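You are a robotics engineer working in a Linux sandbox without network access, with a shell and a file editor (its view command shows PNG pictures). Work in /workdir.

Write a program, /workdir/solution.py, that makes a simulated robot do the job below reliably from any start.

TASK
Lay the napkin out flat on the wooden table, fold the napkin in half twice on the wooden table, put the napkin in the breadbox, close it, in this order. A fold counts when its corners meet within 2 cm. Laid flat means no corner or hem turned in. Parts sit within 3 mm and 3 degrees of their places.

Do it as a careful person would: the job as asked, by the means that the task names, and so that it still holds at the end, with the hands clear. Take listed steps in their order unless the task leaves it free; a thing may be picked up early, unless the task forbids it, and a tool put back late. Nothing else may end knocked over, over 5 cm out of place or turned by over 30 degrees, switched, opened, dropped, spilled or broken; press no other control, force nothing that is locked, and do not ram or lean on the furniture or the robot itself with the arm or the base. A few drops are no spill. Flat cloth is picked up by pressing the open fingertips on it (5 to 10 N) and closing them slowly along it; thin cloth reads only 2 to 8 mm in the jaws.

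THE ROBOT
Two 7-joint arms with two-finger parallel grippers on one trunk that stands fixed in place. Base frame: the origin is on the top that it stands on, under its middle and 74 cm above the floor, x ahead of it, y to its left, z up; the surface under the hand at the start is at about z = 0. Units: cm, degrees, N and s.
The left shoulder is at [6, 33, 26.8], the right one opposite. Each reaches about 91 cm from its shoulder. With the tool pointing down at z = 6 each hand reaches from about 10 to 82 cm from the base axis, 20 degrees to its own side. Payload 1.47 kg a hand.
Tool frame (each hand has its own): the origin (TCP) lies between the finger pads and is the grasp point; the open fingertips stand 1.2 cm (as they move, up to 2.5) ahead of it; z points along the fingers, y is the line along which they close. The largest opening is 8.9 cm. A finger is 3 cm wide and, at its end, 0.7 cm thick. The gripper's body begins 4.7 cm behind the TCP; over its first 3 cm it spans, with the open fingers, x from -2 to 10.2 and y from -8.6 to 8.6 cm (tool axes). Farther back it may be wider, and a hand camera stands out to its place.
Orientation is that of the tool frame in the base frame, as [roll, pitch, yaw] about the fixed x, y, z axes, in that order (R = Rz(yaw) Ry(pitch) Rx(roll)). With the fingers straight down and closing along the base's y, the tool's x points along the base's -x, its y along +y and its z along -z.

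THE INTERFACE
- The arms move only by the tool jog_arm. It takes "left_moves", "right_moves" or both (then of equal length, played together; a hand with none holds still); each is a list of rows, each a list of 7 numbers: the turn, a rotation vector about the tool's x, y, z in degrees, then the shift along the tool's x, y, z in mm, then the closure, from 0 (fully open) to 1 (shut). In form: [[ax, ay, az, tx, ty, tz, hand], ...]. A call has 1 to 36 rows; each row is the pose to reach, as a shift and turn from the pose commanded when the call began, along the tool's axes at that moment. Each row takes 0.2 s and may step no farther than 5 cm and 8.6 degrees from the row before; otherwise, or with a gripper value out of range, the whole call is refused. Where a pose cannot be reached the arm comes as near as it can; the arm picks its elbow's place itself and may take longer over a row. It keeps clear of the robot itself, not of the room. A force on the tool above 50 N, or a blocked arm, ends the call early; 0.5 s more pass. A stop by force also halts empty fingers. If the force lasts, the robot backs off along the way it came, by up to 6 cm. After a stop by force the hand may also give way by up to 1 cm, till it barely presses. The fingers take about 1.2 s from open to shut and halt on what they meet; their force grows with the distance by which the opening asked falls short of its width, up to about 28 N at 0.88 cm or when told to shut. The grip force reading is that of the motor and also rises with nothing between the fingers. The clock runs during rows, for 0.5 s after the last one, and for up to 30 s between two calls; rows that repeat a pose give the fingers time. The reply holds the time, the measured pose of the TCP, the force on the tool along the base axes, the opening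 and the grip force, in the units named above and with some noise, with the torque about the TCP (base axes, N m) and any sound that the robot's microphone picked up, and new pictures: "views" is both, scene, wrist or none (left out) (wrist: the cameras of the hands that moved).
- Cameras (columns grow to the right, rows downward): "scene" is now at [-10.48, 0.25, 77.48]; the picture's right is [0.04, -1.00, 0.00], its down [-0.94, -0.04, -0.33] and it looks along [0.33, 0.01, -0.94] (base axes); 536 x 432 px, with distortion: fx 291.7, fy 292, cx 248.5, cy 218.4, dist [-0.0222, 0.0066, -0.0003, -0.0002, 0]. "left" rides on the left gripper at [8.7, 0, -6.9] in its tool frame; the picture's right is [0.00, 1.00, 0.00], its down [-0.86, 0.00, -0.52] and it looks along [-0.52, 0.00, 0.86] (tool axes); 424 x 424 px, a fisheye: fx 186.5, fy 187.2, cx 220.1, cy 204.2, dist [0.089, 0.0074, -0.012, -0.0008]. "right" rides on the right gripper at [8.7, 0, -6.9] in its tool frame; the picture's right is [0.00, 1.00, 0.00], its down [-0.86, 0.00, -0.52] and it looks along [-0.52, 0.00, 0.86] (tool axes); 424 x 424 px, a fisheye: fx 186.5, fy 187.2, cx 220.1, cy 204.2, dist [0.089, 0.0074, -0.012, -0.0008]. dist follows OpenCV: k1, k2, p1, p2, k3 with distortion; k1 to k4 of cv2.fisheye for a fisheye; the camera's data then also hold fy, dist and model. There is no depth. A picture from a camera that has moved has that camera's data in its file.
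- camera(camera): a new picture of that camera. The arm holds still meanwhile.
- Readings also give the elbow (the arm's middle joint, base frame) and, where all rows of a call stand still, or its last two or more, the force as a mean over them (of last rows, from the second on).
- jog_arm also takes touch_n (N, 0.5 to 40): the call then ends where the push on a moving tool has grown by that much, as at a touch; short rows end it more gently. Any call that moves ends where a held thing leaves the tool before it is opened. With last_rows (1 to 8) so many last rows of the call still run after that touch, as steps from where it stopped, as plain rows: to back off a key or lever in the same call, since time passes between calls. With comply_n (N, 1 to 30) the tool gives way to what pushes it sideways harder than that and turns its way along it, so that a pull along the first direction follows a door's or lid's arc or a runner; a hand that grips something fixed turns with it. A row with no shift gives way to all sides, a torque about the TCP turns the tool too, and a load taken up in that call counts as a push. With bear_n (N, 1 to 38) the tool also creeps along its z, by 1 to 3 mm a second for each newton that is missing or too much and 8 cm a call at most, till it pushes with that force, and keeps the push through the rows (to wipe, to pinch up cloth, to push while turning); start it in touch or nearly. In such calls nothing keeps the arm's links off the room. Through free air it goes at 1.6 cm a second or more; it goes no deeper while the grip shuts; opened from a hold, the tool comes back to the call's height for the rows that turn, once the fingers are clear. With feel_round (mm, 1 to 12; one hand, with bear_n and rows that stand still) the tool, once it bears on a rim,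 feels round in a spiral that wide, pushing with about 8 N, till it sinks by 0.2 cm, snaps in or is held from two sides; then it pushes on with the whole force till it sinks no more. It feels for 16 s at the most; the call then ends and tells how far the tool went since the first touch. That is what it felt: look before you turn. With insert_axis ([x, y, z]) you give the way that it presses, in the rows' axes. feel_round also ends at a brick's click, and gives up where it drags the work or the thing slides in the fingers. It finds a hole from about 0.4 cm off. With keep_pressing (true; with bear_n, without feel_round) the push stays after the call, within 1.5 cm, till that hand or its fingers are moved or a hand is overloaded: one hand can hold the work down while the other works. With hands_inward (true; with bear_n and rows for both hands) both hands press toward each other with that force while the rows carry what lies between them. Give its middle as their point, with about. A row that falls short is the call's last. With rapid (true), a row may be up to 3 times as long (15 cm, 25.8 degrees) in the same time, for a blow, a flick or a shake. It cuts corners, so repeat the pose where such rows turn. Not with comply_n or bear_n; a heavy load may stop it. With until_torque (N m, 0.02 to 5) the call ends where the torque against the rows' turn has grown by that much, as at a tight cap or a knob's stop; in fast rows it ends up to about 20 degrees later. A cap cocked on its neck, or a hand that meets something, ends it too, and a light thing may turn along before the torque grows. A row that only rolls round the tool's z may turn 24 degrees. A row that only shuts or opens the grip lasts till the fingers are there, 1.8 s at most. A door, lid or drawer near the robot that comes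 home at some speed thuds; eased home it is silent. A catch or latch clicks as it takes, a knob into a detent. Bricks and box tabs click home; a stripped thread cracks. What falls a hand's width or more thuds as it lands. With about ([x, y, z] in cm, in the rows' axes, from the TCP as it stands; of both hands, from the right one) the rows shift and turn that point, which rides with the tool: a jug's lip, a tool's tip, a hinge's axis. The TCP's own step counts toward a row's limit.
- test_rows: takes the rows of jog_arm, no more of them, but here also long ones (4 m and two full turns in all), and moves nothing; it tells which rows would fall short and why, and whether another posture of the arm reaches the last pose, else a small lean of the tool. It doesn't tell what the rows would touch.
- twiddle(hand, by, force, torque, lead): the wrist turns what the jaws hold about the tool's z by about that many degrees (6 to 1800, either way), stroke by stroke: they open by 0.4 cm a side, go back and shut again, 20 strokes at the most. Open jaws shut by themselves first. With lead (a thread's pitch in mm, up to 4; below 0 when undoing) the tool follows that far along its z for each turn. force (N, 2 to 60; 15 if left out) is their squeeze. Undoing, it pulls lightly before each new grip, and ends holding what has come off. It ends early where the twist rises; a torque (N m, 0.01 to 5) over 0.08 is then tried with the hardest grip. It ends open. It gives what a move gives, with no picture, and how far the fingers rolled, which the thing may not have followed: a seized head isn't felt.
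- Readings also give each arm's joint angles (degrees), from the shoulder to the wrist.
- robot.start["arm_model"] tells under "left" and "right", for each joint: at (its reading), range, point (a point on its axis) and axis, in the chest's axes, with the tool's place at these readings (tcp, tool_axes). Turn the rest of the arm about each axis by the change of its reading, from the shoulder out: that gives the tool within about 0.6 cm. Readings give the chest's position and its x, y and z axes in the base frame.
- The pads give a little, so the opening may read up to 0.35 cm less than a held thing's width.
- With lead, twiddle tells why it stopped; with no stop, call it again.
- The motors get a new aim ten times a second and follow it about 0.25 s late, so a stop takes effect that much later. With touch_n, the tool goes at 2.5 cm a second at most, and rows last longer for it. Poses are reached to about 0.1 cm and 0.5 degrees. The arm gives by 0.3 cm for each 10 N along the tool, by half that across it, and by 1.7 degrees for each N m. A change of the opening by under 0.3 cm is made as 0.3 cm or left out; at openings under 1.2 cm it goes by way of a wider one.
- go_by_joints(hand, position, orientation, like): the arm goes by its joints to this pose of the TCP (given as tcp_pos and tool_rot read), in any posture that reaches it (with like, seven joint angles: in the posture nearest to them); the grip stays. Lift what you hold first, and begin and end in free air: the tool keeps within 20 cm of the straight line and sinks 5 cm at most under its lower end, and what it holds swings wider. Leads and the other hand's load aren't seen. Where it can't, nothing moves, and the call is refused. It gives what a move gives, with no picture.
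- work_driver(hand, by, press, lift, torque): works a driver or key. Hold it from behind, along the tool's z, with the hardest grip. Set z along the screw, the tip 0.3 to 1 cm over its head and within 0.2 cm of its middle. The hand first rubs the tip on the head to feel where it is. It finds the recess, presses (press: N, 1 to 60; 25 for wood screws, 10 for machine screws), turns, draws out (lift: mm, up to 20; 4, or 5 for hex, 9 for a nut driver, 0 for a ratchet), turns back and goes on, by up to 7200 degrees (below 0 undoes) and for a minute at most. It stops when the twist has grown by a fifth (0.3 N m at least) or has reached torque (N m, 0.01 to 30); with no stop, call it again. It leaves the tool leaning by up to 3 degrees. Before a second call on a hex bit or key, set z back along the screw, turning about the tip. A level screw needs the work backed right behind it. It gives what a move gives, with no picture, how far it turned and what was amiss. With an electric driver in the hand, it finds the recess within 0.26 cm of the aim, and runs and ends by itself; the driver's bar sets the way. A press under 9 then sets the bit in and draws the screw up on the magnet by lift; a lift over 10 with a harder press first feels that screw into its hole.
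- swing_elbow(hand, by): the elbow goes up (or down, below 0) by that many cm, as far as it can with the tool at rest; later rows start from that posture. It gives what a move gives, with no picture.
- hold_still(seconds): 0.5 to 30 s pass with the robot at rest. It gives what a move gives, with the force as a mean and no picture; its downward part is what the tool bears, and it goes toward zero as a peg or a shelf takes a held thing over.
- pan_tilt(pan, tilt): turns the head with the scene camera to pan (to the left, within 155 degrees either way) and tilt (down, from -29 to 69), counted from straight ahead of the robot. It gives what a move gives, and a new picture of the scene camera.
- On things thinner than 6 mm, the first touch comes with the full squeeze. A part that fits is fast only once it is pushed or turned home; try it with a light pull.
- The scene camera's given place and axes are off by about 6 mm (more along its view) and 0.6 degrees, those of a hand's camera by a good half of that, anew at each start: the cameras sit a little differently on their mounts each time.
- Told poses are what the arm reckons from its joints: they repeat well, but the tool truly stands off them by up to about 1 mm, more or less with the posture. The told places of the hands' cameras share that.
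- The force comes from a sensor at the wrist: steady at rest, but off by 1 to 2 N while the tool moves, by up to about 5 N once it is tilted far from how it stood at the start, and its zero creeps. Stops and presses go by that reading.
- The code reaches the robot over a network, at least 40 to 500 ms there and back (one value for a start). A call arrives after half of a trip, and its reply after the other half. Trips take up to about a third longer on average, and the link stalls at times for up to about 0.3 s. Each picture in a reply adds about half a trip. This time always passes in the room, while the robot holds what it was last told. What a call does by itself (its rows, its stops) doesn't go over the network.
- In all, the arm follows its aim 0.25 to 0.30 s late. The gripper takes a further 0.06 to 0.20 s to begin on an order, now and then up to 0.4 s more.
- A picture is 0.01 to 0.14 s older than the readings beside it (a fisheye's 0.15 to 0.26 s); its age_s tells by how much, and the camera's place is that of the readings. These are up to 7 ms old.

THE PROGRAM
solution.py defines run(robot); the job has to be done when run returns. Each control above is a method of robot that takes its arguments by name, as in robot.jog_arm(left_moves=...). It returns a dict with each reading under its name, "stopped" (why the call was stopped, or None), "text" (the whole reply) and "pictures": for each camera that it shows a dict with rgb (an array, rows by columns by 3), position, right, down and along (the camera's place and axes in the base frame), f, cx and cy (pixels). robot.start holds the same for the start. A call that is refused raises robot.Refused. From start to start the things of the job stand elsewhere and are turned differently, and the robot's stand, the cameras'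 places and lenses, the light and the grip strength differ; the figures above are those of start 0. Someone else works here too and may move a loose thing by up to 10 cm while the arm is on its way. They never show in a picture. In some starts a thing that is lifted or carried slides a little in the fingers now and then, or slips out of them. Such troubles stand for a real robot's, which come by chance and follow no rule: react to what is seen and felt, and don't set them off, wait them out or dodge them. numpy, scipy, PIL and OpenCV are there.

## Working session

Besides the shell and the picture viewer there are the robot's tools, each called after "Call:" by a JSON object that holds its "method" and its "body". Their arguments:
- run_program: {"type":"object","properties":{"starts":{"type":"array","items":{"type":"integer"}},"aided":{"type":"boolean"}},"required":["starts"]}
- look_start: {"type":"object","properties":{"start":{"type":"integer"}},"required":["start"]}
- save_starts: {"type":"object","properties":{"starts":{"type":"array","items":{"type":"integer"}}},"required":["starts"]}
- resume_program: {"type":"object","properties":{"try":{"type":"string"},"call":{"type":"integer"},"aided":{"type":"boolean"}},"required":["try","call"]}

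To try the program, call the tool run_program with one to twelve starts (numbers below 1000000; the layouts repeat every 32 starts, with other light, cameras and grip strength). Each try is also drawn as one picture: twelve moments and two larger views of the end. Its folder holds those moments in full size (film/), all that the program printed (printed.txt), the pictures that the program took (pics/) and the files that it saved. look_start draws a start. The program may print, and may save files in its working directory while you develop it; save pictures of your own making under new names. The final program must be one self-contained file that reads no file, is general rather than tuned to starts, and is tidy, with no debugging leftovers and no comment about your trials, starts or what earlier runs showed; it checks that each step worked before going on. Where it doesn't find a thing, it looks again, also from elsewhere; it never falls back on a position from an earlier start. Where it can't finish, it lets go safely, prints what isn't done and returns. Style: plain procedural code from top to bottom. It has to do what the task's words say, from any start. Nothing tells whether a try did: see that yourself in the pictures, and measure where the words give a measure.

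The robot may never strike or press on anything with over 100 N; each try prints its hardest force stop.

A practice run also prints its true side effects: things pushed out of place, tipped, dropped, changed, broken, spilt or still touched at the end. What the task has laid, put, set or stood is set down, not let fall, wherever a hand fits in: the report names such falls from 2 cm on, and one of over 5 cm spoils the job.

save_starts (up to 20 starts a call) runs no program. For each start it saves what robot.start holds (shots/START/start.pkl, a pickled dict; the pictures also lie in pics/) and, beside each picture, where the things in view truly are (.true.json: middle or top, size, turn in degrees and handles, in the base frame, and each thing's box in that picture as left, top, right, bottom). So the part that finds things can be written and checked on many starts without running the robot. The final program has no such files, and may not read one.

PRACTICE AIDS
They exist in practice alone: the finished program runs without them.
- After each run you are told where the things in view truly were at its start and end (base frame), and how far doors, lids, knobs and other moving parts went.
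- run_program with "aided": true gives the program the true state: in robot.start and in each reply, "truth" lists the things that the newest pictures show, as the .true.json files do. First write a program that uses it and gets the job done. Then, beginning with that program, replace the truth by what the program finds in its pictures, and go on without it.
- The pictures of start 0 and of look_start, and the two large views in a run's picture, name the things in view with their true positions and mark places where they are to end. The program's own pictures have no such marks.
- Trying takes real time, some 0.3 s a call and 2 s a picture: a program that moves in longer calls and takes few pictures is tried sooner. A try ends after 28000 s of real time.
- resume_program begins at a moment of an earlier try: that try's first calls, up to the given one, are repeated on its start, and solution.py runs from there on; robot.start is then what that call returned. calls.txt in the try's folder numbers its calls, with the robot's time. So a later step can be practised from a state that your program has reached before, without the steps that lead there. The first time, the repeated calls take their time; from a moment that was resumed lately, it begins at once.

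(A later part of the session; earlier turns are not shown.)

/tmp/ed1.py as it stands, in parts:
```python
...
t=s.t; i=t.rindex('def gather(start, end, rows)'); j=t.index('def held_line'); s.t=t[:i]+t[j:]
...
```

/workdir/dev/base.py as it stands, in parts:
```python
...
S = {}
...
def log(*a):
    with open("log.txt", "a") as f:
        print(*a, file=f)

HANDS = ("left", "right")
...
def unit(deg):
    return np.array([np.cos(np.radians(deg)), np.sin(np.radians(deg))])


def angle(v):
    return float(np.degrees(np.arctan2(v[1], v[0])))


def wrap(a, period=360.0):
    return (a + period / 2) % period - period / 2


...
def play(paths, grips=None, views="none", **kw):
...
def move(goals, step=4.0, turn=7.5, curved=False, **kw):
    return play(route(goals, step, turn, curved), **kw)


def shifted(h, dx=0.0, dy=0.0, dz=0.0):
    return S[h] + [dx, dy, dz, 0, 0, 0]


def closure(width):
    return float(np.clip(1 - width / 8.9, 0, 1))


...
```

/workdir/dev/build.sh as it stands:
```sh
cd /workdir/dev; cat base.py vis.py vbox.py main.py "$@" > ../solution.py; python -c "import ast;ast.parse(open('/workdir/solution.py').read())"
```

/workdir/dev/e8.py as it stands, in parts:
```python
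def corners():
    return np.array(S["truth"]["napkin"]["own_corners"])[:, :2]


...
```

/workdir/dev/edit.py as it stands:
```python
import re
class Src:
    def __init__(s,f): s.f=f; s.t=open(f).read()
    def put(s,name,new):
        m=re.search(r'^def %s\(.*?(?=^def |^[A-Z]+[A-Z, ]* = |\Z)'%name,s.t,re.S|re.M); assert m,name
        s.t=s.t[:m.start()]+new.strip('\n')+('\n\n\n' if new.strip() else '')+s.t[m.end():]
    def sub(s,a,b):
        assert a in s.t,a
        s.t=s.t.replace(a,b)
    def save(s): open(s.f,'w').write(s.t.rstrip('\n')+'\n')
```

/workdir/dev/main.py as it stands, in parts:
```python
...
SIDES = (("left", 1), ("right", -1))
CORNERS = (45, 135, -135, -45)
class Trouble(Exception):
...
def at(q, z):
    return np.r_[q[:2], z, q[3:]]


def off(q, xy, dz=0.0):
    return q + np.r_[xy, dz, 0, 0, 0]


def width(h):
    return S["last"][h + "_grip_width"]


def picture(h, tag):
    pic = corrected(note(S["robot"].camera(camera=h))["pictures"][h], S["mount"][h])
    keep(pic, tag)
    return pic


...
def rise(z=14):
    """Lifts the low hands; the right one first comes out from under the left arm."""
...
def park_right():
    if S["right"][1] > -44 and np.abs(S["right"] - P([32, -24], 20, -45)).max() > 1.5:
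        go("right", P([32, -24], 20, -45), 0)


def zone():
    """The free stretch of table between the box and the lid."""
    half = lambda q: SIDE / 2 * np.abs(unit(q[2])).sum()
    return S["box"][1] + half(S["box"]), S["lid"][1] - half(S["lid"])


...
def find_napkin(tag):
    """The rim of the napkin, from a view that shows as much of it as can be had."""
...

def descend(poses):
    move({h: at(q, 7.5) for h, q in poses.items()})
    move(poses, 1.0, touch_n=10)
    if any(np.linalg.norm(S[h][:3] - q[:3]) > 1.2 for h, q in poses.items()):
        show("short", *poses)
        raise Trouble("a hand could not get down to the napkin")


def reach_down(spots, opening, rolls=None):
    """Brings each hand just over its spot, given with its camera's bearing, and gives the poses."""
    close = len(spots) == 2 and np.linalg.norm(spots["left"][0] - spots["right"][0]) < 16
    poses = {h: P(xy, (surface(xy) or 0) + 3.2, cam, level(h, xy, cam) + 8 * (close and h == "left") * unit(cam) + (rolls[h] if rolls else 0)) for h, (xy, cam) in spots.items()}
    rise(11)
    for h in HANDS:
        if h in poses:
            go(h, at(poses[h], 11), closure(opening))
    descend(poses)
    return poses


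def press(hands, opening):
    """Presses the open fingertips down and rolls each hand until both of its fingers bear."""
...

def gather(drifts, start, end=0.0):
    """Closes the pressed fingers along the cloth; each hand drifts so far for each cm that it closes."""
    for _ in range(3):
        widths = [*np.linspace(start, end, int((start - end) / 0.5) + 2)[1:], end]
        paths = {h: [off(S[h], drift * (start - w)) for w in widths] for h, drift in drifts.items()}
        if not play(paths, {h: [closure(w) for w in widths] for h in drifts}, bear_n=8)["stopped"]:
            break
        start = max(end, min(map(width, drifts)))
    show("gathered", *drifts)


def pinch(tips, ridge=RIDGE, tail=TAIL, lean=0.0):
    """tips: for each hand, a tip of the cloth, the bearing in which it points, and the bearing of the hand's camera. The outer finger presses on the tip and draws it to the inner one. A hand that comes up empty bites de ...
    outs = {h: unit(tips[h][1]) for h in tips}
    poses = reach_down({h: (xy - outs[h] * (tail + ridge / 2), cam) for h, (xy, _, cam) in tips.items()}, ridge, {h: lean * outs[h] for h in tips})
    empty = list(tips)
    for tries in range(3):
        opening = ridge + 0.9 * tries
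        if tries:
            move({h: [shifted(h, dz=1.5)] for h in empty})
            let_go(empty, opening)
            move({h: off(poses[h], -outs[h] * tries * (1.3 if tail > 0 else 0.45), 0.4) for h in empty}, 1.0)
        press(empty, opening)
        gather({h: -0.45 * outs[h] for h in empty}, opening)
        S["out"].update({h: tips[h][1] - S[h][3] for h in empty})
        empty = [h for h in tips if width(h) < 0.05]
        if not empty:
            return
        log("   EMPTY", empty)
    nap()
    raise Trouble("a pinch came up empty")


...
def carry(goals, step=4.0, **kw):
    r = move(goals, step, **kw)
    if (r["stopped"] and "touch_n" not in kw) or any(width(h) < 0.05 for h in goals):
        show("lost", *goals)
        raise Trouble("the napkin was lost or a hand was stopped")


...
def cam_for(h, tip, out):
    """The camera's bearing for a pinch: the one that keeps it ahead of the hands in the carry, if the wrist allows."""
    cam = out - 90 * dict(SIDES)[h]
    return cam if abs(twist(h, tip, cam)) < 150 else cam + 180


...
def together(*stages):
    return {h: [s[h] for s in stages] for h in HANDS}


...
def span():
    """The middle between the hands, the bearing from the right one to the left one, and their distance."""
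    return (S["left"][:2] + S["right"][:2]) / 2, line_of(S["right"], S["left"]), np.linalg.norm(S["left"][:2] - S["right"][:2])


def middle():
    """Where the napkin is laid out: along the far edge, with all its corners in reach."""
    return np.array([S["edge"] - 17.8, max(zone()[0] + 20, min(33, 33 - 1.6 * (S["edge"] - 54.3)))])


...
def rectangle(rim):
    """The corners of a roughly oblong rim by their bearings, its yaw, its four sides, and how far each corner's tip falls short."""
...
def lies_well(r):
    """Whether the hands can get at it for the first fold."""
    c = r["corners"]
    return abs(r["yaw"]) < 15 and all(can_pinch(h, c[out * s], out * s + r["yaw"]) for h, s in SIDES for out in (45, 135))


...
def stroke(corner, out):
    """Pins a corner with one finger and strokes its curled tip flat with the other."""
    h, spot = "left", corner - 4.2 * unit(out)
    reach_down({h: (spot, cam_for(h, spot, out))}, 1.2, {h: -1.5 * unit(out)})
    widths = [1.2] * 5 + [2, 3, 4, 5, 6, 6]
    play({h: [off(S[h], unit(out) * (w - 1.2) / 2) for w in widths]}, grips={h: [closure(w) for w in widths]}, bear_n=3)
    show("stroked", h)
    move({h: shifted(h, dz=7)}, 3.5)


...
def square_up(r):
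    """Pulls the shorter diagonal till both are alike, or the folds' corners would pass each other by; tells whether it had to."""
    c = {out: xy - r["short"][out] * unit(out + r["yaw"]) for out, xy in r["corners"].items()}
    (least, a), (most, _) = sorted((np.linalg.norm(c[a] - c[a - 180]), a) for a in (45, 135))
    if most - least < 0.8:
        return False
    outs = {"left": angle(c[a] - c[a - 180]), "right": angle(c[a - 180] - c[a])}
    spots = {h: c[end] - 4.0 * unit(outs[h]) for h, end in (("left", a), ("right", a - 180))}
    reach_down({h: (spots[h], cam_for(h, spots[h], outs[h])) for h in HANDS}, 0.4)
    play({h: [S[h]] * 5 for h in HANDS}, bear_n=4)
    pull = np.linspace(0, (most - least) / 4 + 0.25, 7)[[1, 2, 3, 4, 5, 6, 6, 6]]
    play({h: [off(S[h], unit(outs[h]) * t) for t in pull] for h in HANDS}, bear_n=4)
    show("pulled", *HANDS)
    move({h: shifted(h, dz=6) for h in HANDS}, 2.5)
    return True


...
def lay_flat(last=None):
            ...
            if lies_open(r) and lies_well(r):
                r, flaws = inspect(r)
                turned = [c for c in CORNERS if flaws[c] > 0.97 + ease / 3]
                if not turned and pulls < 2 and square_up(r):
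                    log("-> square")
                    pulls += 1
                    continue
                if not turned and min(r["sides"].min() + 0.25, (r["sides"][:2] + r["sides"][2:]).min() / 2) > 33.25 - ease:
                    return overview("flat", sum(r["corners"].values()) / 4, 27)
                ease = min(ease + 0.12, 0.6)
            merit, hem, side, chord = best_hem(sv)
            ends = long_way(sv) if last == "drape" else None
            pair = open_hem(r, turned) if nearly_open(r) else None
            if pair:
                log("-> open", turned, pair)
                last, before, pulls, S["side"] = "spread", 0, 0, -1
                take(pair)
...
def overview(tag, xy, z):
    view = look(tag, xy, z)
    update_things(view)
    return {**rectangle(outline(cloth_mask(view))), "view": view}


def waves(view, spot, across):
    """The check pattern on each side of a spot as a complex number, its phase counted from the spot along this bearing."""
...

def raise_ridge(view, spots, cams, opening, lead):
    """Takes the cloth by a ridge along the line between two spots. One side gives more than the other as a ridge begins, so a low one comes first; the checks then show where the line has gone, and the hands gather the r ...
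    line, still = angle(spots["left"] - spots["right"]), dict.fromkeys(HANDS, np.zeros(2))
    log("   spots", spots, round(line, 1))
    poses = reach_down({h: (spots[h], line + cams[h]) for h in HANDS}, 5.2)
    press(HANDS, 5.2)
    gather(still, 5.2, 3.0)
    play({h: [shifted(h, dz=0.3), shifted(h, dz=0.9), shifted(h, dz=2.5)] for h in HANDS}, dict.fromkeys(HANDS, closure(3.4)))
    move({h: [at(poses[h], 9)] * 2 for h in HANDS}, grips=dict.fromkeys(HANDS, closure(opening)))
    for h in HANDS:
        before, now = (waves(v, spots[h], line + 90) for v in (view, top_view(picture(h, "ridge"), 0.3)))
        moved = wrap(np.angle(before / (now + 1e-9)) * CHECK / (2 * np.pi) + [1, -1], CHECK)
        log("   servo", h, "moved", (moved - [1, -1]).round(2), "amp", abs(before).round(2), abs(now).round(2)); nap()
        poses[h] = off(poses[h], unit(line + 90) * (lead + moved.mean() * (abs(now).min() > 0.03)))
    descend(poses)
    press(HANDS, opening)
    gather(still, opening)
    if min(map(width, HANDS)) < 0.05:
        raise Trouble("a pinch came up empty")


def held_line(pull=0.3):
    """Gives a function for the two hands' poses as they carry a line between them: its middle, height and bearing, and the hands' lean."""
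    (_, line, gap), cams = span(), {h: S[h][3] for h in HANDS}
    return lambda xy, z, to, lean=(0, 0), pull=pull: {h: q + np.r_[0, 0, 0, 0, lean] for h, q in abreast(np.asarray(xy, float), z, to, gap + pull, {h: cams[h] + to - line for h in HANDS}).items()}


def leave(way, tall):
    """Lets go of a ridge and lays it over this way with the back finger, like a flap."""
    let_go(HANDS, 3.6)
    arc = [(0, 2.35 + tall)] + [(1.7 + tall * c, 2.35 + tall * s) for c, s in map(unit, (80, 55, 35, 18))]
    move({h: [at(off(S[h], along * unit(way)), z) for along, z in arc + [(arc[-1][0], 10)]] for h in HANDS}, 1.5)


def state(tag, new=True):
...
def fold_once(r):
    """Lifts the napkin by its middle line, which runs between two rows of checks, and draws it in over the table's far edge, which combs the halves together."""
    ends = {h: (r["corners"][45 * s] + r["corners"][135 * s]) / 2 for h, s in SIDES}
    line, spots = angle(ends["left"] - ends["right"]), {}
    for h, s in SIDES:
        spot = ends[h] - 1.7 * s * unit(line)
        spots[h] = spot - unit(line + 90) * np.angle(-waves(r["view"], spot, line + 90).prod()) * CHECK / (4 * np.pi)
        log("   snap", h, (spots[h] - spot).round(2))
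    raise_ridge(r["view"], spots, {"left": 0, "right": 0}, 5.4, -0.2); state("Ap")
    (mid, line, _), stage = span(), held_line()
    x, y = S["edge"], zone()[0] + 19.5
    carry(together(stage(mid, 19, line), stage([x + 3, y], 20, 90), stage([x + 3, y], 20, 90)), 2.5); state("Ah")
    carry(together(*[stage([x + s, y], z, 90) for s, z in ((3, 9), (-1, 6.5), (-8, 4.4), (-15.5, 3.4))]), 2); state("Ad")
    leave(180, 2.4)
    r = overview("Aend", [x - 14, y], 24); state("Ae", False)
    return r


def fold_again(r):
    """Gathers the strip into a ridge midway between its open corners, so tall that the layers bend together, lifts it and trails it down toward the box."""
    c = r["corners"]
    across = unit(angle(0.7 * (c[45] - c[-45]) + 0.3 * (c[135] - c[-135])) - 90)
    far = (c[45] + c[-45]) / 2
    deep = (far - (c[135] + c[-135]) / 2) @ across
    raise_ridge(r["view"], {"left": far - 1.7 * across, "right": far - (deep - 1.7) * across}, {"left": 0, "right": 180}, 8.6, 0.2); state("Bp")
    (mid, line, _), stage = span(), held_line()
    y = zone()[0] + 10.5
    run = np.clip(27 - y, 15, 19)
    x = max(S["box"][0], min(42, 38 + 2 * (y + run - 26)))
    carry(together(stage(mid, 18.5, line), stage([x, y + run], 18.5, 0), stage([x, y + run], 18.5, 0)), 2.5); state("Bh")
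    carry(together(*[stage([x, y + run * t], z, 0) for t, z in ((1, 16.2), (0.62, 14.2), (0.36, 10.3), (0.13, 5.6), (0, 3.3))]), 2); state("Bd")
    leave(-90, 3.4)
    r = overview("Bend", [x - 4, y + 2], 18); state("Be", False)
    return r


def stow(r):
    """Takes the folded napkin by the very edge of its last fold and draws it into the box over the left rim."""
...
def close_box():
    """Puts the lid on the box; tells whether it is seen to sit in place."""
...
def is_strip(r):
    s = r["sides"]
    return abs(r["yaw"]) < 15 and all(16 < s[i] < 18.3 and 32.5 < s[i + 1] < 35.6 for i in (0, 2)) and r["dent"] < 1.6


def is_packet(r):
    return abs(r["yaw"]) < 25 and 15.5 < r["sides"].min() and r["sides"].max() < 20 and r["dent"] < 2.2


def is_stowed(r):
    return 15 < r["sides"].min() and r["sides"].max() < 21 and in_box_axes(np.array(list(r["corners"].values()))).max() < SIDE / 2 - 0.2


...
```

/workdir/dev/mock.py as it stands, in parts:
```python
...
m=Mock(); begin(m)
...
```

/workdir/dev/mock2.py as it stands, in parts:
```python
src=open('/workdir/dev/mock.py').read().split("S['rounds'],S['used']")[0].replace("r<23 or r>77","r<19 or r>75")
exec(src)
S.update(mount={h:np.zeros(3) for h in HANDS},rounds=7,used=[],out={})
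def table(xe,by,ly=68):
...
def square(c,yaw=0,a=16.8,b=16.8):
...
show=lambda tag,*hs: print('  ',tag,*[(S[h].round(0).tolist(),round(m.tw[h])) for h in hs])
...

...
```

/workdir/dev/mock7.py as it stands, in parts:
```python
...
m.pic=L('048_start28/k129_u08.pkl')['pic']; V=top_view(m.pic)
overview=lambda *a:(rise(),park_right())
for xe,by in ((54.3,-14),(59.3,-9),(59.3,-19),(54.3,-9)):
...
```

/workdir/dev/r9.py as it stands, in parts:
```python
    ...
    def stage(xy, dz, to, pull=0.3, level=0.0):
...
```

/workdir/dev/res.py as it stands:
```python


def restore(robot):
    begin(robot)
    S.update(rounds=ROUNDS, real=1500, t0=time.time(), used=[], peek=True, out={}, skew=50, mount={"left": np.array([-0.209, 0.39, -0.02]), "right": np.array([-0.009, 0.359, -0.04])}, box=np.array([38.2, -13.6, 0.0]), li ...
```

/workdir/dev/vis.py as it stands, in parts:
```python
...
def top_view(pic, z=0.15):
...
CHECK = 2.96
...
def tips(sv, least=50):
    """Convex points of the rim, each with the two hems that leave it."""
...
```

```bash
cd /workdir/dev; sed -n '/^def take_side/,/^def stow/p' main_v3.py; sed -n '/^def z_fold/,$p' r4.py | head -40; cd ../runs; for d in 027_start0 029_start0 033_start0; do echo "-- $d"; grep -E "^\[(A|B)[a-z]*\]|napkin" $d/log.txt | cut -c1-150 | tail -14; done
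```

```text
def take_side(r, way, skew, bite=BITE):
    """Pinches the two corners on the side that faces this way, each askew by so much. Gives the bearings from each pinch to its corner, were the napkin square to the table."""
    signs = {"left": -1, "right": 1} if way == 180 else {"left": 1, "right": -1}
    outs = {h: way + s * skew for h, s in signs.items()}
    cams = {h: outs[h] + (90 if way == -90 else 90 * s) + r["yaw"] for h, s in signs.items()}
    pinch({h: (r["corners"][wrap(way + 45 * s)] - unit(outs[h] + r["yaw"]) * bite, outs[h] + r["yaw"], cams[h]) for h, s in signs.items()}, bite + 0.8)
    return outs


def fold(tag, r, way, skew, hem):
    """Hangs the napkin from one side, lays its lower half down backwards from the place hem, and brings the upper half forward onto it."""
    outs = take_side(r, way, skew)
    picture("left", tag + "p"); nap()
    (mid, line, gap), ahead = span(), unit(way)
    cams = {h: S[h][3] for h in HANDS}
    square = {h: cams[h] - r["yaw"] for h in HANDS}
    stage = lambda back, z: abreast(hem - back * ahead, z, way + 90, gap, square)
    carry(together(abreast(mid - 2 * ahead, 10, line, gap, cams), abreast(mid - 5 * ahead, 26, line, gap, cams), stage(-3, 36), stage(-5, 36), stage(-5, 36), stage(-5, 36)), 2.5)
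    show("hang", *HANDS); picture("left", tag + "h"); nap()
    carry(together(*[stage(*p) for p in ((-4.5, 34), (-2, 32), (2, 30.5), (8, 28.5), (15, 21.5), (22, 14.5), (22, 14.5))]), 2)
    show("back", *HANDS)
    corners = {"left": way + 45, "right": way - 45}
    half = gap / 2 + (BITE - 0.3) * unit(skew)[1]
    targets = find_again(tag, {"left": hem + half * unit(way + 90), "right": hem - half * unit(way + 90)}, corners)

    def end(back, z):
        p = {h: targets[h] - unit(outs[h]) * (BITE - 0.3) for h in HANDS}
        turn = wrap(angle(p["left"] - p["right"]) - way - 90)
        return abreast((p["left"] + p["right"]) / 2 - unit(way + turn) * back, z, way + 90 + turn, gap, {h: square[h] + turn for h in HANDS})

    carry(together(end(12, 15), end(5, 9), end(5, 9)), 2)
    targets = find_again(tag, targets, corners)
    carry(together(end(1, 5.2), end(0, 3.5), end(0, 3.5)), 2)
    show("down", *HANDS); picture("right", tag + "d"); picture("left", tag + "d"); nap()
    smooth({h: outs[h] + S[h][3] - square[h] for h in HANDS})
    return rectangle(outline(cloth_mask(look(tag + "end", [max(36, (hem - 12 * ahead)[0]), (hem - 8 * ahead)[1]], 22 if way else 18))))


def fold_once(r):
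    return fold("A", r, -90, 45, np.array([S["edge"] - 21, zone()[0] + 9]))


def fold_again(r):
    return fold("B", r, 0, 28, np.array([S["edge"] - 5.5, zone()[0] + 16]))


def stow(r, bite=4.8, skew=28):
def z_fold(r):
    yaw, spots = r["yaw"], take_end(r)
    mid, line, gap = span()
    cams = {h: S[h][3] for h in HANDS}
    turned = {h: cams[h] - yaw for h in HANDS}
    x, y = S["edge"] - 0.5, zone()[0] + 19
    stage = lambda dx, z: abreast(np.array([x + dx, y]), z, line - yaw, gap, turned)
    carry(together(abreast(mid - [2, 0], 10, line, gap, cams), abreast(mid - [6, 0], 26, line, gap, cams), stage(-2, 35), stage(0, 35), stage(0, 35), stage(0, 35)), 2.5)
    show("hang", *HANDS); picture("left", "Bh"); nap()
    carry(together(stage(0, 33.3), stage(-2.5, 31.3), stage(-6, 30), stage(-13, 23.5), stage(-20.5, 16.6), stage(-20.5, 16.2)), 2)
    outs = {"right": -45, "left": 45}
    targets = find_again("B", {"right": np.array([x - 4, y - 8.3]), "left": np.array([x - 4, y + 8.3])}, outs)

    def end(back, z):
        p = {h: targets[h] - spots[h] for h in HANDS}
        way = angle(p["left"] - p["right"]) - line + yaw
        return abreast((p["left"] + p["right"]) / 2 - unit(way) * back, z, line - yaw + way, gap, {h: turned[h] + way for h in HANDS})

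    carry(together(end(11.5, 15.2), end(5, 9), end(5, 9)), 2)
    targets = find_again("B", targets, outs)
    carry(together(end(1, 5.2), end(0, 3.6), end(0, 3.6)), 2)
    show("down", *HANDS); picture("right", "Bd"); picture("left", "Bd"); nap()
    smooth({h: S[h][3] + side * 90 for h, side in (("left", -1), ("right", 1))})
    return rectangle(outline(cloth_mask(look("quarter", [x - 14, y], 18))))
-- 027_start0
     napkin [[20.9, 8.3, 0.1], [50.0, 7.9, 1.0], [52.7, 39.0, 0.1], [18.8, 38.5, 0.4]] 0.96 1.5 apart [29.1 30.3 31.2 33.9 43.7 44.2]
     napkin [[19.7, 2.5, 33.2], [49.0, 2.5, 34.0], [51.3, 7.4, 3.3], [17.5, 4.7, 4.5]] 0.17 34.4 apart [28.9 29.3 31.2 33.9 43.2 43.8]
     napkin [[19.9, 29.7, 12.1], [48.8, 29.5, 13.0], [51.5, 9.0, 0.1], [18.0, 8.8, 0.6]] 0.65 13.5 apart [23.9 24.4 28.9 33.5 39.1 39.6]
     napkin [[19.9, 16.6, 6.5], [49.1, 16.5, 7.4], [51.5, 9.0, 0.1], [18.0, 8.8, 0.6]] 0.51 7.8 apart [10.  10.7 29.2 32.8 33.1 33.5]
     napkin [[20.0, 11.6, 1.1], [49.2, 11.4, 2.0], [51.6, 8.9, 0.1], [17.9, 8.7, 0.4]] 0.5 2.4 apart [ 3.6  4.  29.2 31.5 31.7 33.7]
[Aend] call=29 t=209.8 real=227
     napkin [[17.7, 8.5, 0.1], [50.2, 10.4, 0.2], [51.4, 9.1, 0.1], [17.9, 8.4, 0.1]] 0.51 0.9 apart [ 0.2  1.8 32.4 32.6 33.5 33.7]
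     napkin [[18.5, 9.0, 0.2], [49.9, 11.1, 0.5], [51.3, 9.1, 0.1], [18.5, 9.0, 0.1]] 0.48 2.7 apart [ 0.1  2.5 31.5 31.5 32.8 32.8]
     napkin [[53.0, 4.8, 3.4], [56.1, 8.7, 32.8], [58.2, 16.3, 19.7], [51.5, 20.7, 0.1]] 0.1 35.0 apart [15.3 16.3 20.6 21.2 29.8 35.1]
     napkin [[46.1, 3.6, 0.7], [28.5, 9.0, 11.8], [34.7, 15.7, 1.1], [50.8, 21.5, 0.1]] 0.42 14.1 apart [14.1 16.6 17.1 18.5 21.5 28.1]
     napkin [[47.4, 3.6, 0.7], [40.7, 6.5, 6.1], [35.9, 14.0, 0.7], [50.6, 21.4, 0.1]] 0.36 8.6 apart [ 9.1 10.4 15.5 16.5 18.1 18.9]
     napkin [[47.4, 3.7, 0.7], [46.3, 6.1, 0.7], [38.0, 13.5, 0.3], [50.6, 21.5, 0.1]] 0.32 3.5 apart [ 2.6 11.1 13.6 14.9 16.  18.1]
[Bend] call=55 t=261.3 real=482
     napkin [[47.5, 3.6, 0.8], [46.5, 6.2, 0.2], [37.7, 13.3, 0.2], [50.3, 21.3, 0.1]] 0.33 3.0 apart [ 2.8 11.3 13.8 14.9 15.6 17.9]
-- 029_start0
     napkin [[18.4, 4.9, 0.1], [52.8, 5.2, 0.8], [52.5, 39.2, 0.1], [18.6, 38.6, 0.4]] 0.97 0.8 apart [33.7 33.9 34.  34.4 47.8 48.4]
     napkin [[18.7, 4.6, 0.1], [53.0, 5.2, 0.8], [52.6, 39.1, 0.1], [18.8, 38.3, 0.4]] 1.0 0.8 apart [33.7 33.8 33.9 34.3 47.6 48.4]
     napkin [[18.7, 4.6, 0.1], [53.0, 5.2, 0.8], [52.6, 39.1, 0.1], [18.8, 38.3, 0.4]] 1.0 0.8 apart [33.7 33.8 33.9 34.3 47.6 48.4]
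     napkin [[21.5, 7.5, 0.2], [50.3, 8.0, 1.0], [52.8, 38.9, 0.1], [19.0, 38.2, 0.4]] 0.98 1.4 apart [28.8 30.8 31.  33.8 43.5 44.3]
     napkin [[20.3, 2.4, 33.3], [49.0, 2.9, 33.9], [52.6, 6.2, 3.8], [18.7, 5.5, 3.9]] 0.19 34.4 apart [28.7 29.6 30.5 33.9 42.7 43.9]
     napkin [[20.2, 29.5, 12.2], [48.9, 29.8, 13.0], [52.8, 9.9, 0.1], [19.3, 8.6, 0.6]] 0.67 13.3 apart [23.9 24.  28.7 33.5 38.5 39.9]
     napkin [[21.4, 17.0, 6.8], [50.3, 17.3, 7.3], [53.0, 9.5, 0.1], [19.3, 9.3, 0.6]] 0.55 7.9 apart [10.1 11.  28.9 32.7 33.2 33.7]
     napkin [[21.8, 11.5, 1.2], [50.7, 12.1, 1.9], [53.2, 9.1, 0.1], [19.2, 8.9, 0.4]] 0.51 2.3 apart [ 3.8  4.3 28.9 31.5 31.7 34. ]
[Aend] call=41 t=229.0 real=254
     napkin [[21.1, 8.6, 0.2], [53.4, 9.4, 0.3], [54.2, 6.9, 0.1], [20.0, 8.7, 0.3]] 0.5 1.0 apart [ 1.1  2.6 32.3 33.1 33.4 34.2]
-- 033_start0
     napkin [[17.4, 6.6, 0.2], [19.8, 25.4, 10.9], [48.1, 26.6, 9.6], [51.2, 7.8, 0.1]] 0.6 13.1 apart [21.3 21.8 28.4 33.8 37.6 37.8]
     napkin [[17.4, 6.7, 0.2], [20.6, 15.2, 5.4], [48.8, 16.6, 4.1], [51.2, 7.8, 0.1]] 0.5 7.7 apart [10.  10.5 28.3 31.9 33.2 33.8]
     napkin [[17.4, 6.5, 0.2], [20.8, 10.2, 0.2], [49.5, 11.7, 0.3], [51.1, 7.6, 0.1]] 0.49 2.5 apart [ 4.4  5.  28.7 30.4 32.5 33.7]
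     napkin [[17.3, 6.6, 0.2], [20.9, 10.1, 0.1], [50.4, 11.3, 0.5], [51.1, 7.6, 0.1]] 0.49 2.2 apart [ 3.8  5.  29.5 30.3 33.4 33.8]
[Aend] call=28 t=311.7 real=181
     napkin [[17.3, 6.6, 0.2], [20.9, 10.1, 0.1], [50.4, 11.3, 0.5], [51.1, 7.6, 0.1]] 0.49 2.2 apart [ 3.8  5.  29.5 30.3 33.4 33.8]
     napkin [[17.7, 6.6, 0.3], [21.3, 10.1, 0.1], [50.2, 12.3, 1.4], [47.2, 8.6, 0.0]] 0.47 2.8 apart [ 5.   5.  25.9 29.  29.6 33. ]
     napkin [[52.2, 5.0, 4.3], [54.5, 17.3, 1.3], [53.7, 8.3, 28.2], [53.7, 7.1, 31.9]] 0.1 34.2 apart [ 3.9 12.9 24.2 27.7 28.4 32.3]
     napkin [[49.7, 4.0, 0.1], [50.3, 17.1, 0.1], [24.6, 7.9, 3.7], [27.9, 6.8, 10.9]] 0.4 13.2 apart [ 8.  13.1 24.5 25.7 26.9 27.5]
     napkin [[49.7, 4.0, 0.1], [50.3, 17.0, 0.1], [33.2, 7.6, 0.4], [40.4, 5.6, 5.4]] 0.32 7.4 apart [ 9.  10.8 13.  16.  16.9 19.5]
     napkin [[49.7, 3.8, 0.1], [50.4, 16.9, 0.1], [37.7, 9.5, 1.1], [46.0, 7.7, 0.1]] 0.27 6.0 apart [ 5.4  8.6 10.2 13.1 13.3 14.7]
     napkin [[49.6, 3.7, 0.1], [50.4, 16.8, 0.1], [37.7, 9.7, 0.6], [48.2, 9.1, 0.5]] 0.28 5.7 apart [ 5.6  8.  10.5 13.1 13.3 14.6]
[Bend] call=55 t=358.9 real=454
     napkin [[49.6, 3.7, 0.1], [50.4, 16.8, 0.1], [37.7, 9.7, 0.6], [48.2, 9.1, 0.5]] 0.28 5.7 apart [ 5.6  8.  10.5 13.1 13.3 14.6]
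```

```bash
cd /workdir/runs; cat > /tmp/tail.py <<'EOF'
import re,glob,numpy as np,ast
u=lambda d:np.array([np.cos(np.radians(d)),np.sin(np.radians(d))])
res=[]
for f in sorted(glob.glob('04[6-9]*/log.txt')):
    L=open(f).read().split('\n'); kind=''
    for i,l in enumerate(L):
        if l.startswith('->'): kind=l[3:20]
        if l.startswith('[unpinched]') and L[i+2].strip().startswith('right') and kind.startswith('open'):
            nap=next((x for x in L[i:] if 'napkin [[' in x),None)
            if not nap: continue
            k=np.array(ast.literal_eval(re.search(r'(\[\[.*\]\])',nap).group(1)))
            s=f[:11].ljust(12)
            for j in (1,2):
                p=np.array(re.search(r'\[(.*?)\]',L[i+j]).group(1).split(),float)
                c=k[np.argmin(np.linalg.norm(k[:,:2]-p[:2],axis=1))]
                o=p[3]+90
                if u(o)[0]>0: o+=180
                d=c[:2]-p[:2]; s+=f' | out {o%360:.0f} along {d@u(o):.1f} across {d@u(o+90):+.1f} z {c[2]}'
            print(s)
EOF
python /tmp/tail.py
```

```text
046_start8/  | out 130 along 1.3 across +0.8 z 0.1 | out 230 along 1.3 across +0.7 z 0.1
046_start8/  | out 130 along 1.7 across +0.8 z 0.1 | out 230 along 3.6 across -0.1 z 0.1
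046_start8/  | out 130 along -0.0 across +1.8 z 0.8 | out 230 along 3.4 across -0.1 z 0.1
046_start8/  | out 130 along 3.7 across +1.2 z 0.1 | out 230 along 3.8 across +0.2 z 0.3
046_start8/  | out 130 along 1.3 across +0.2 z 0.1 | out 230 along 3.6 across +0.0 z 0.3
046_start8/  | out 130 along 3.1 across +0.0 z 0.1 | out 230 along 3.3 across -0.0 z 0.3
048_start1/  | out 130 along 2.6 across +1.1 z 0.6 | out 230 along 3.0 across +0.3 z 0.1
048_start10  | out 130 along 3.4 across -0.9 z 0.9 | out 230 along 3.6 across -2.1 z 0.1
048_start17  | out 130 along 2.0 across +0.4 z 0.1 | out 230 along 3.0 across -0.2 z 0.1
048_start17  | out 130 along 0.2 across +1.0 z 0.1 | out 230 along 2.1 across -0.7 z 0.1
048_start17  | out 131 along 0.5 across +3.1 z 0.1 | out 230 along 4.0 across -0.6 z 0.1
048_start17  | out 130 along 0.8 across +3.7 z 0.1 | out 230 along 3.2 across -0.3 z 0.1
048_start17  | out 130 along -0.2 across +3.5 z 0.2 | out 230 along 3.2 across -0.5 z 0.1
048_start28  | out 130 along 3.3 across +2.8 z 0.3 | out 230 along 3.7 across -0.4 z 0.1
048_start3/  | out 144 along -0.6 across +3.3 z 0.8 | out 229 along 3.2 across -1.4 z 0.1
048_start3/  | out 131 along 2.9 across -0.3 z 0.2 | out 230 along 3.3 across +0.2 z 0.1
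```

```bash
cd /workdir/dev; cat > /tmp/ed2.py <<'EOF'
from edit import Src
s=Src('main.py')
s.put('gather','''
def gather(drifts, start, end=0.0):
    """Closes the pressed fingers along the cloth, or opens them; each hand drifts so far for each cm that it closes."""
    for _ in range(3):
        widths = [*np.linspace(start, end, int(abs(start - end) / 0.5) + 2)[1:], end]
        paths = {h: [off(S[h], drift * (start - w)) for w in widths] for h, drift in drifts.items()}
        if not play(paths, {h: [closure(w) for w in widths] for h in drifts}, bear_n=8)["stopped"]:
            break
        start = min(map(width, drifts))
    show("gathered", *drifts)
''')
s.sub('def reach_down(spots, opening, rolls=None):','def reach_over(spots, opening, rolls=None):')
s.sub('''    descend(poses)
    return poses
''','''    return poses
''')
s.sub('"""Brings each hand just over its spot, given with its camera\'s bearing, and gives the poses."""','"""Brings each hand over its spot, given with its camera\'s bearing, and gives the poses that are just above the cloth."""')
s.sub('''    poses = reach_down({h: (xy - outs[h] * (tail + ridge / 2), cam) for h, (xy, _, cam) in tips.items()}, ridge, {h: lean * outs[h] for h in tips})
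''','''    poses = reach_over({h: (xy - outs[h] * (tail + ridge / 2), cam) for h, (xy, _, cam) in tips.items()}, ridge, {h: lean * outs[h] for h in tips})
    descend(poses)
''')
s.sub('reach_down({h: (spot, cam_for(h, spot, out))}, 1.2, {h: -1.5 * unit(out)})','descend(reach_over({h: (spot, cam_for(h, spot, out))}, 1.2, {h: -1.5 * unit(out)}))')
s.sub('reach_down({h: (spots[h], cam_for(h, spots[h], outs[h])) for h in HANDS}, 0.4)','descend(reach_over({h: (spots[h], cam_for(h, spots[h], outs[h])) for h in HANDS}, 0.4))')
s.sub('return overview("flat", sum(r["corners"].values()) / 4, 27)','return r')
s.put('raise_ridge','''
def waves_under(h, spot, across):
    return waves(top_view(picture(h, "ridge"), 0.3), spot, across)


def drift(before, now, gathered):
    """How far the line between the two sides has gone to the left, when each should have come in by half of what was gathered."""
    moved = wrap(np.angle(before / (now + 1e-9)) * CHECK / (2 * np.pi) + [gathered / 2, -gathered / 2], CHECK)
    log("   servo moved", (moved - [gathered / 2, -gathered / 2]).round(2), "amp", abs(before).round(2), abs(now).round(2))
    return moved.mean() * (abs(now).min() > 0.02)


def in_place(hands):
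    return dict.fromkeys(hands, np.zeros(2))


def lengths(tag):
    if "truth" in S:
        k = np.array(S["truth"]["napkin"]["own_corners"])[:, :2] - S["right"][:2]
        _, line, gap = span()
        a, b = k @ unit(line), k @ unit(line + 90)
        if gap > 20:
            log("  == true", tag, *(f"{h} w {width(h)} off {(b[m].max() + b[m].min()) / 2:+.2f} long {np.ptp(b[m]):.1f} k {a[m][b[m].argmin()] - a[m][b[m].argmax()]:+.1f} |" for h, m in (("left", a > 15), ("right", a < 15))))
        else:
            log("  == true", tag, "w", width("left"), width("right"), "off", np.round([(b[i] + b[j]) / 2 for i, j in ((0, 1), (2, 3), (0, 3), (1, 2)) if abs(b[i] - b[j]) > 10], 2), "along", a.round(1), "across", b.round(1))


def take_middle(r):
    """Pinches the napkin up along its middle line, which runs between two rows of checks. A hand to which one side has come more than the other, or which holds a pleat, smooths it out and begins again."""
    ends = {h: (r["corners"][45 * s] + r["corners"][135 * s]) / 2 for h, s in SIDES}
    line = angle(ends["left"] - ends["right"])
    across, spots = unit(line + 90), {h: ends[h] - 1.7 * s * unit(line) for h, s in SIDES}
    poses, todo, before, lead = reach_over({h: (spots[h], line) for h in HANDS}, 5.2), HANDS, {}, dict.fromkeys(HANDS, 0.0)
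    for tries in range(6):
        for h in todo:
            before[h] = waves_under(h, spots[h], line + 90)
            mid = -np.angle(-before[h].prod()) * CHECK / (4 * np.pi)
            before[h] = before[h] * np.exp(2j * np.pi * mid / CHECK)
            spots[h] = spots[h] + mid * across
            poses[h][:2] = spots[h] + (lead[h] - 0.1) * across
            log("   aim", h, round(mid, 2), spots[h].round(2))
        lengths("hover")
        descend({h: poses[h] for h in todo})
        press(todo, 5.2)
        gather(in_place(todo), 5.2)
        misses = {h: drift(before[h], waves_under(h, S[h][:2], line + 90), 4.7 - width(h)) - 0.1 for h in todo}
        log("  == misses", {h: round(m, 2) for h, m in misses.items()}); lengths("pinched")
        todo = [h for h in todo if abs(misses[h]) > 0.25 + 0.04 * tries or not 0.05 < width(h) < 0.6 + 0.1 * tries or tries < S.get("force", 0)]
        if not todo:
            return
        for h in todo:
            lead[h] += 0.4 * np.clip(misses[h], -0.6, 0.6)
        gather(in_place(todo), 0, 5.2)
        move({h: [shifted(h, dz=1), at(poses[h], 9), at(poses[h], 9)] for h in todo})
    raise Trouble("the napkin could not be taken by its middle")


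def take_strip(r):
    """Gathers the strip into a ridge midway between its open corners. A low ridge comes first, so that the layers bend together; the checks then show where the line has gone, and the hands gather the rest from there."""
    c = r["corners"]
    line = angle(0.7 * (c[45] - c[-45]) + 0.3 * (c[135] - c[-135])) - 90
    far = (c[45] + c[-45]) / 2
    spots = {"left": far - 1.7 * unit(line), "right": far + (((c[135] + c[-135]) / 2 - far) @ unit(line) + 1.7) * unit(line)}
    log("   spots", spots, round(line, 1))
    poses = reach_over({h: (spots[h], line + 90 - 90 * s) for h, s in SIDES}, 5.6)
    descend(poses)
    press(HANDS, 5.6)
    gather(in_place(HANDS), 5.6, 3.0)
    play({h: [shifted(h, dz=0.3), shifted(h, dz=0.9), shifted(h, dz=2.5)] for h in HANDS}, dict.fromkeys(HANDS, closure(3.4)))
    move({h: [at(poses[h], 9)] * 2 for h in HANDS}, grips=dict.fromkeys(HANDS, closure(8.6)))
    for h in HANDS:
        poses[h] = off(poses[h], unit(line + 90) * (0.2 + drift(waves(r["view"], spots[h], line + 90), waves_under(h, spots[h], line + 90), 2.2)))
    lengths("hover")
    descend(poses)
    press(HANDS, 8.6)
    gather(in_place(HANDS), 8.6)
    if S.get("peek"):
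        log("  == misses", {h: round(drift(waves(r["view"], spots[h], line + 90), waves_under(h, S[h][:2], line + 90), 10.2 - width(h)), 2) for h in HANDS}); lengths("pinched")
    if min(map(width, HANDS)) < 0.05:
        raise Trouble("a pinch came up empty")
''')
s.put('fold_once','''
def fold_once(r):
    """Lifts the napkin by its middle line and draws it in over the table's far edge, which combs the halves together."""
    take_middle(r)
    (mid, line, _), stage = span(), held_line()
    x, y = S["edge"], zone()[0] + 19.5
    if S.get("force"):
        for z in (4.5, 7, 11):
            carry(stage(mid, z, line)); picture("left", "up"); lengths(z)
    carry(together(stage(mid, 19, line), stage([x + 3, y], 20, 90), stage([x + 3, y], 20, 90)), 2.5); state("Ah")
    carry(together(*[stage([x + s, y], z, 90) for s, z in ((3, 9), (-1, 6.5), (-8, 4.4), (-16.5, 3.4))]), 2); state("Ad")
    leave(180, 1.5)
    r = overview("Aend", [x - 14, y], 24); state("Ae", False)
    return r
''')
a=s.t.index('    c = r["corners"]\n    across = unit(angle(0.7'); b=s.t.index('    (mid, line, _), stage = span(), held_line()\n    y = zone()[0] + 10.5')
s.t=s.t[:a]+'    take_strip(r); state("Bp", False)\n'+s.t[b:]
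s.sub('"""Gathers the strip into a ridge midway between its open corners, so tall that the layers bend together, lifts it and trails it down toward the box."""','"""Lifts the strip by its middle and trails it down toward the box."""')
s.save()
EOF
PYTHONPATH=. python /tmp/ed2.py && grep -n "reach_down" main.py; cat > r15.py <<'EOF'


def run(robot):
    restore(robot)
    S["force"] = 3
    r = rectangle(find_napkin("u")["rim"])
    r["short"] = dict.fromkeys(CORNERS, 0.0)
    k = np.array(S["truth"]["napkin"]["own_corners"])[:, :2]
    square_up({**r, "corners": {c: k[np.argmax(k @ unit(c))] for c in CORNERS}})
    r = rectangle(find_napkin("u")["rim"])
    r = fold_once(r); log("strip", is_strip(r))
    r = fold_again(r); log("packet", is_packet(r))
    r = stow(r); log("stowed", is_stowed(r))
    log("CLOSED", close_box())
    rise(18)
EOF
sed -i 's/^overview=/take_middle=(lambda f: lambda r: (lambda: None)() or _tm(r))(0); _tm=lambda r: descend(reach_over({h:((r["corners"][45*s]+r["corners"][135*s])\/2-[0,1.7*s],90) for h,s in SIDES},5.2))\noverview=/' mock7.py; python mock7.py 2>&1 | grep -v twist | tail -4; cat > mock8.py <<'EOF'
exec(open('/workdir/dev/mock2.py').read().split("if __name__")[0])
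table(54.3,-14); rise(); park_right(); m.pic=L('049_start0/k043_ridge.pkl')['pic']; S['truth']=L('049_start0/k043_ridge.pkl')['truth']
try: take_middle(square(middle(),0,17.1,17.1))
except Trouble as e: print(e)
EOF
python mock8.py | tail -12 | cut -c1-200; sh build.sh res.py r15.py
```

```text
   unpinched ([21.0, 48.0, 3.0, -123.0, 1.0, 4.0], -168) ([21.0, 18.0, 3.0, -40.0, -1.0, -1.0], -113)
   gathered ([51.0, 22.0, 3.0, -0.0, 8.0, 0.0], 13) ([37.0, 23.0, 3.0, 180.0, -0.0, -0.0], 119)
   gathered ([51.0, 23.0, 3.0, -0.0, 8.0, 0.0], 13) ([37.0, 23.0, 3.0, 180.0, -0.0, -0.0], 119)
   gathered ([45.0, 11.0, 3.0, 0.0, 8.0, -5.0], 30) ([32.0, 11.0, 3.0, 180.0, -0.0, -5.0], 120)
======= 54.3 -14 [36.5 33. ]
   aim left 0.74 [35.76 48.4 ]
   aim right -0.37 [36.87 17.6 ]
  == true hover left w 5.1883146067415735 off -0.45 long 32.3 k +0.8 | right w 5.1883146067415735 off -0.35 long 32.3 k +1.0 |
     press left 0.00 z 3.20 right 0.00 z 3.20
   gathered ([36.0, 48.0, 3.0, 90.0, -0.0, 0.0], 63) ([37.0, 18.0, 3.0, 90.0, -0.0, 0.0], 31)
   servo moved [-2.96  2.96] amp [0. 0.] [0. 0.]
   servo moved [-2.85  3.06] amp [0.11 0.1 ] [0.11 0.1 ]
  == misses {'left': np.float64(-0.1), 'right': np.float64(0.0)}
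  == true pinched left w 0.2 off -1.13 long 32.3 k -0.4 | right w 0.2 off +0.21 long 32.3 k -0.2 |
```

Call:
{"method": "resume_program", "body": {"try": "035_start0", "call": 185, "aided": true}}

```text
start 0: the program crashed; ended at 711 s after 134 calls; force stops 0; side effects: napkin is still touched; picture: runs/050_start0/film.png
truly, at the start (base frame, cm): napkin middle [7.6, 58.5, 1.8], its own corners [[5.6, 62.8, 0.1], [13.8, 66.0, 1.2], [14.9, 55.0, 0.4], [-1.5, 51.3, 0.1]], 27% lying open; wooden table top [15.3, 16.0, 0.0], turned -90.0 degrees; breadbox inside top [38.3, -14.0, 0.6], turned 90.0 degrees; breadbox lid middle [39.3, 58.0, 2.1], turned 90.0 degrees; breadbox middle [38.3, -14.0, 2.5], turned 90.0 degrees
truly, at the end (base frame, cm): napkin middle [39.9, 11.6, 0.7], its own corners [[42.1, 21.3, 0.1], [46.0, 20.7, 0.2], [48.8, 18.4, 0.2], [48.9, 17.2, 0.1]], 25% lying open; wooden table top [15.3, 16.0, 0.0], turned -90.0 degrees; breadbox inside top [38.3, -14.0, 0.6], turned 90.0 degrees; breadbox lid middle [39.2, 66.9, 2.1], turned 90.0 degrees; breadbox middle [38.3, -14.0, 2.5], turned 90.0 degrees
Traceback (most recent call last):
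  File "solution.py", line 1494, in run
    r = stow(r); log("stowed", is_stowed(r))
  File "solution.py", line 1308, in stow
    carry(together(stage(mid - 0.3 * left, 5.5, line), stage(box + 14.5 * left, 8.5, yaw), stage(box + 10 * left, 8.7, yaw)), 2); state("Cr")
    ~~~~~^^^^^^^^^^^^^^^^^^^^^^^^^^^^^^^^^^^^^^^^^^^^^^^^^^^^^^^^^^^^^^^^^^^^^^^^^^^^^^^^^^^^^^^^^^^^^^^^^^^^^^^^^^^^^^^^^^^^^^^
  File "solution.py", line 781, in carry
    raise Trouble("the napkin was lost or a hand was stopped")
<run_path>.Trouble: the napkin was lost or a hand was stopped
```

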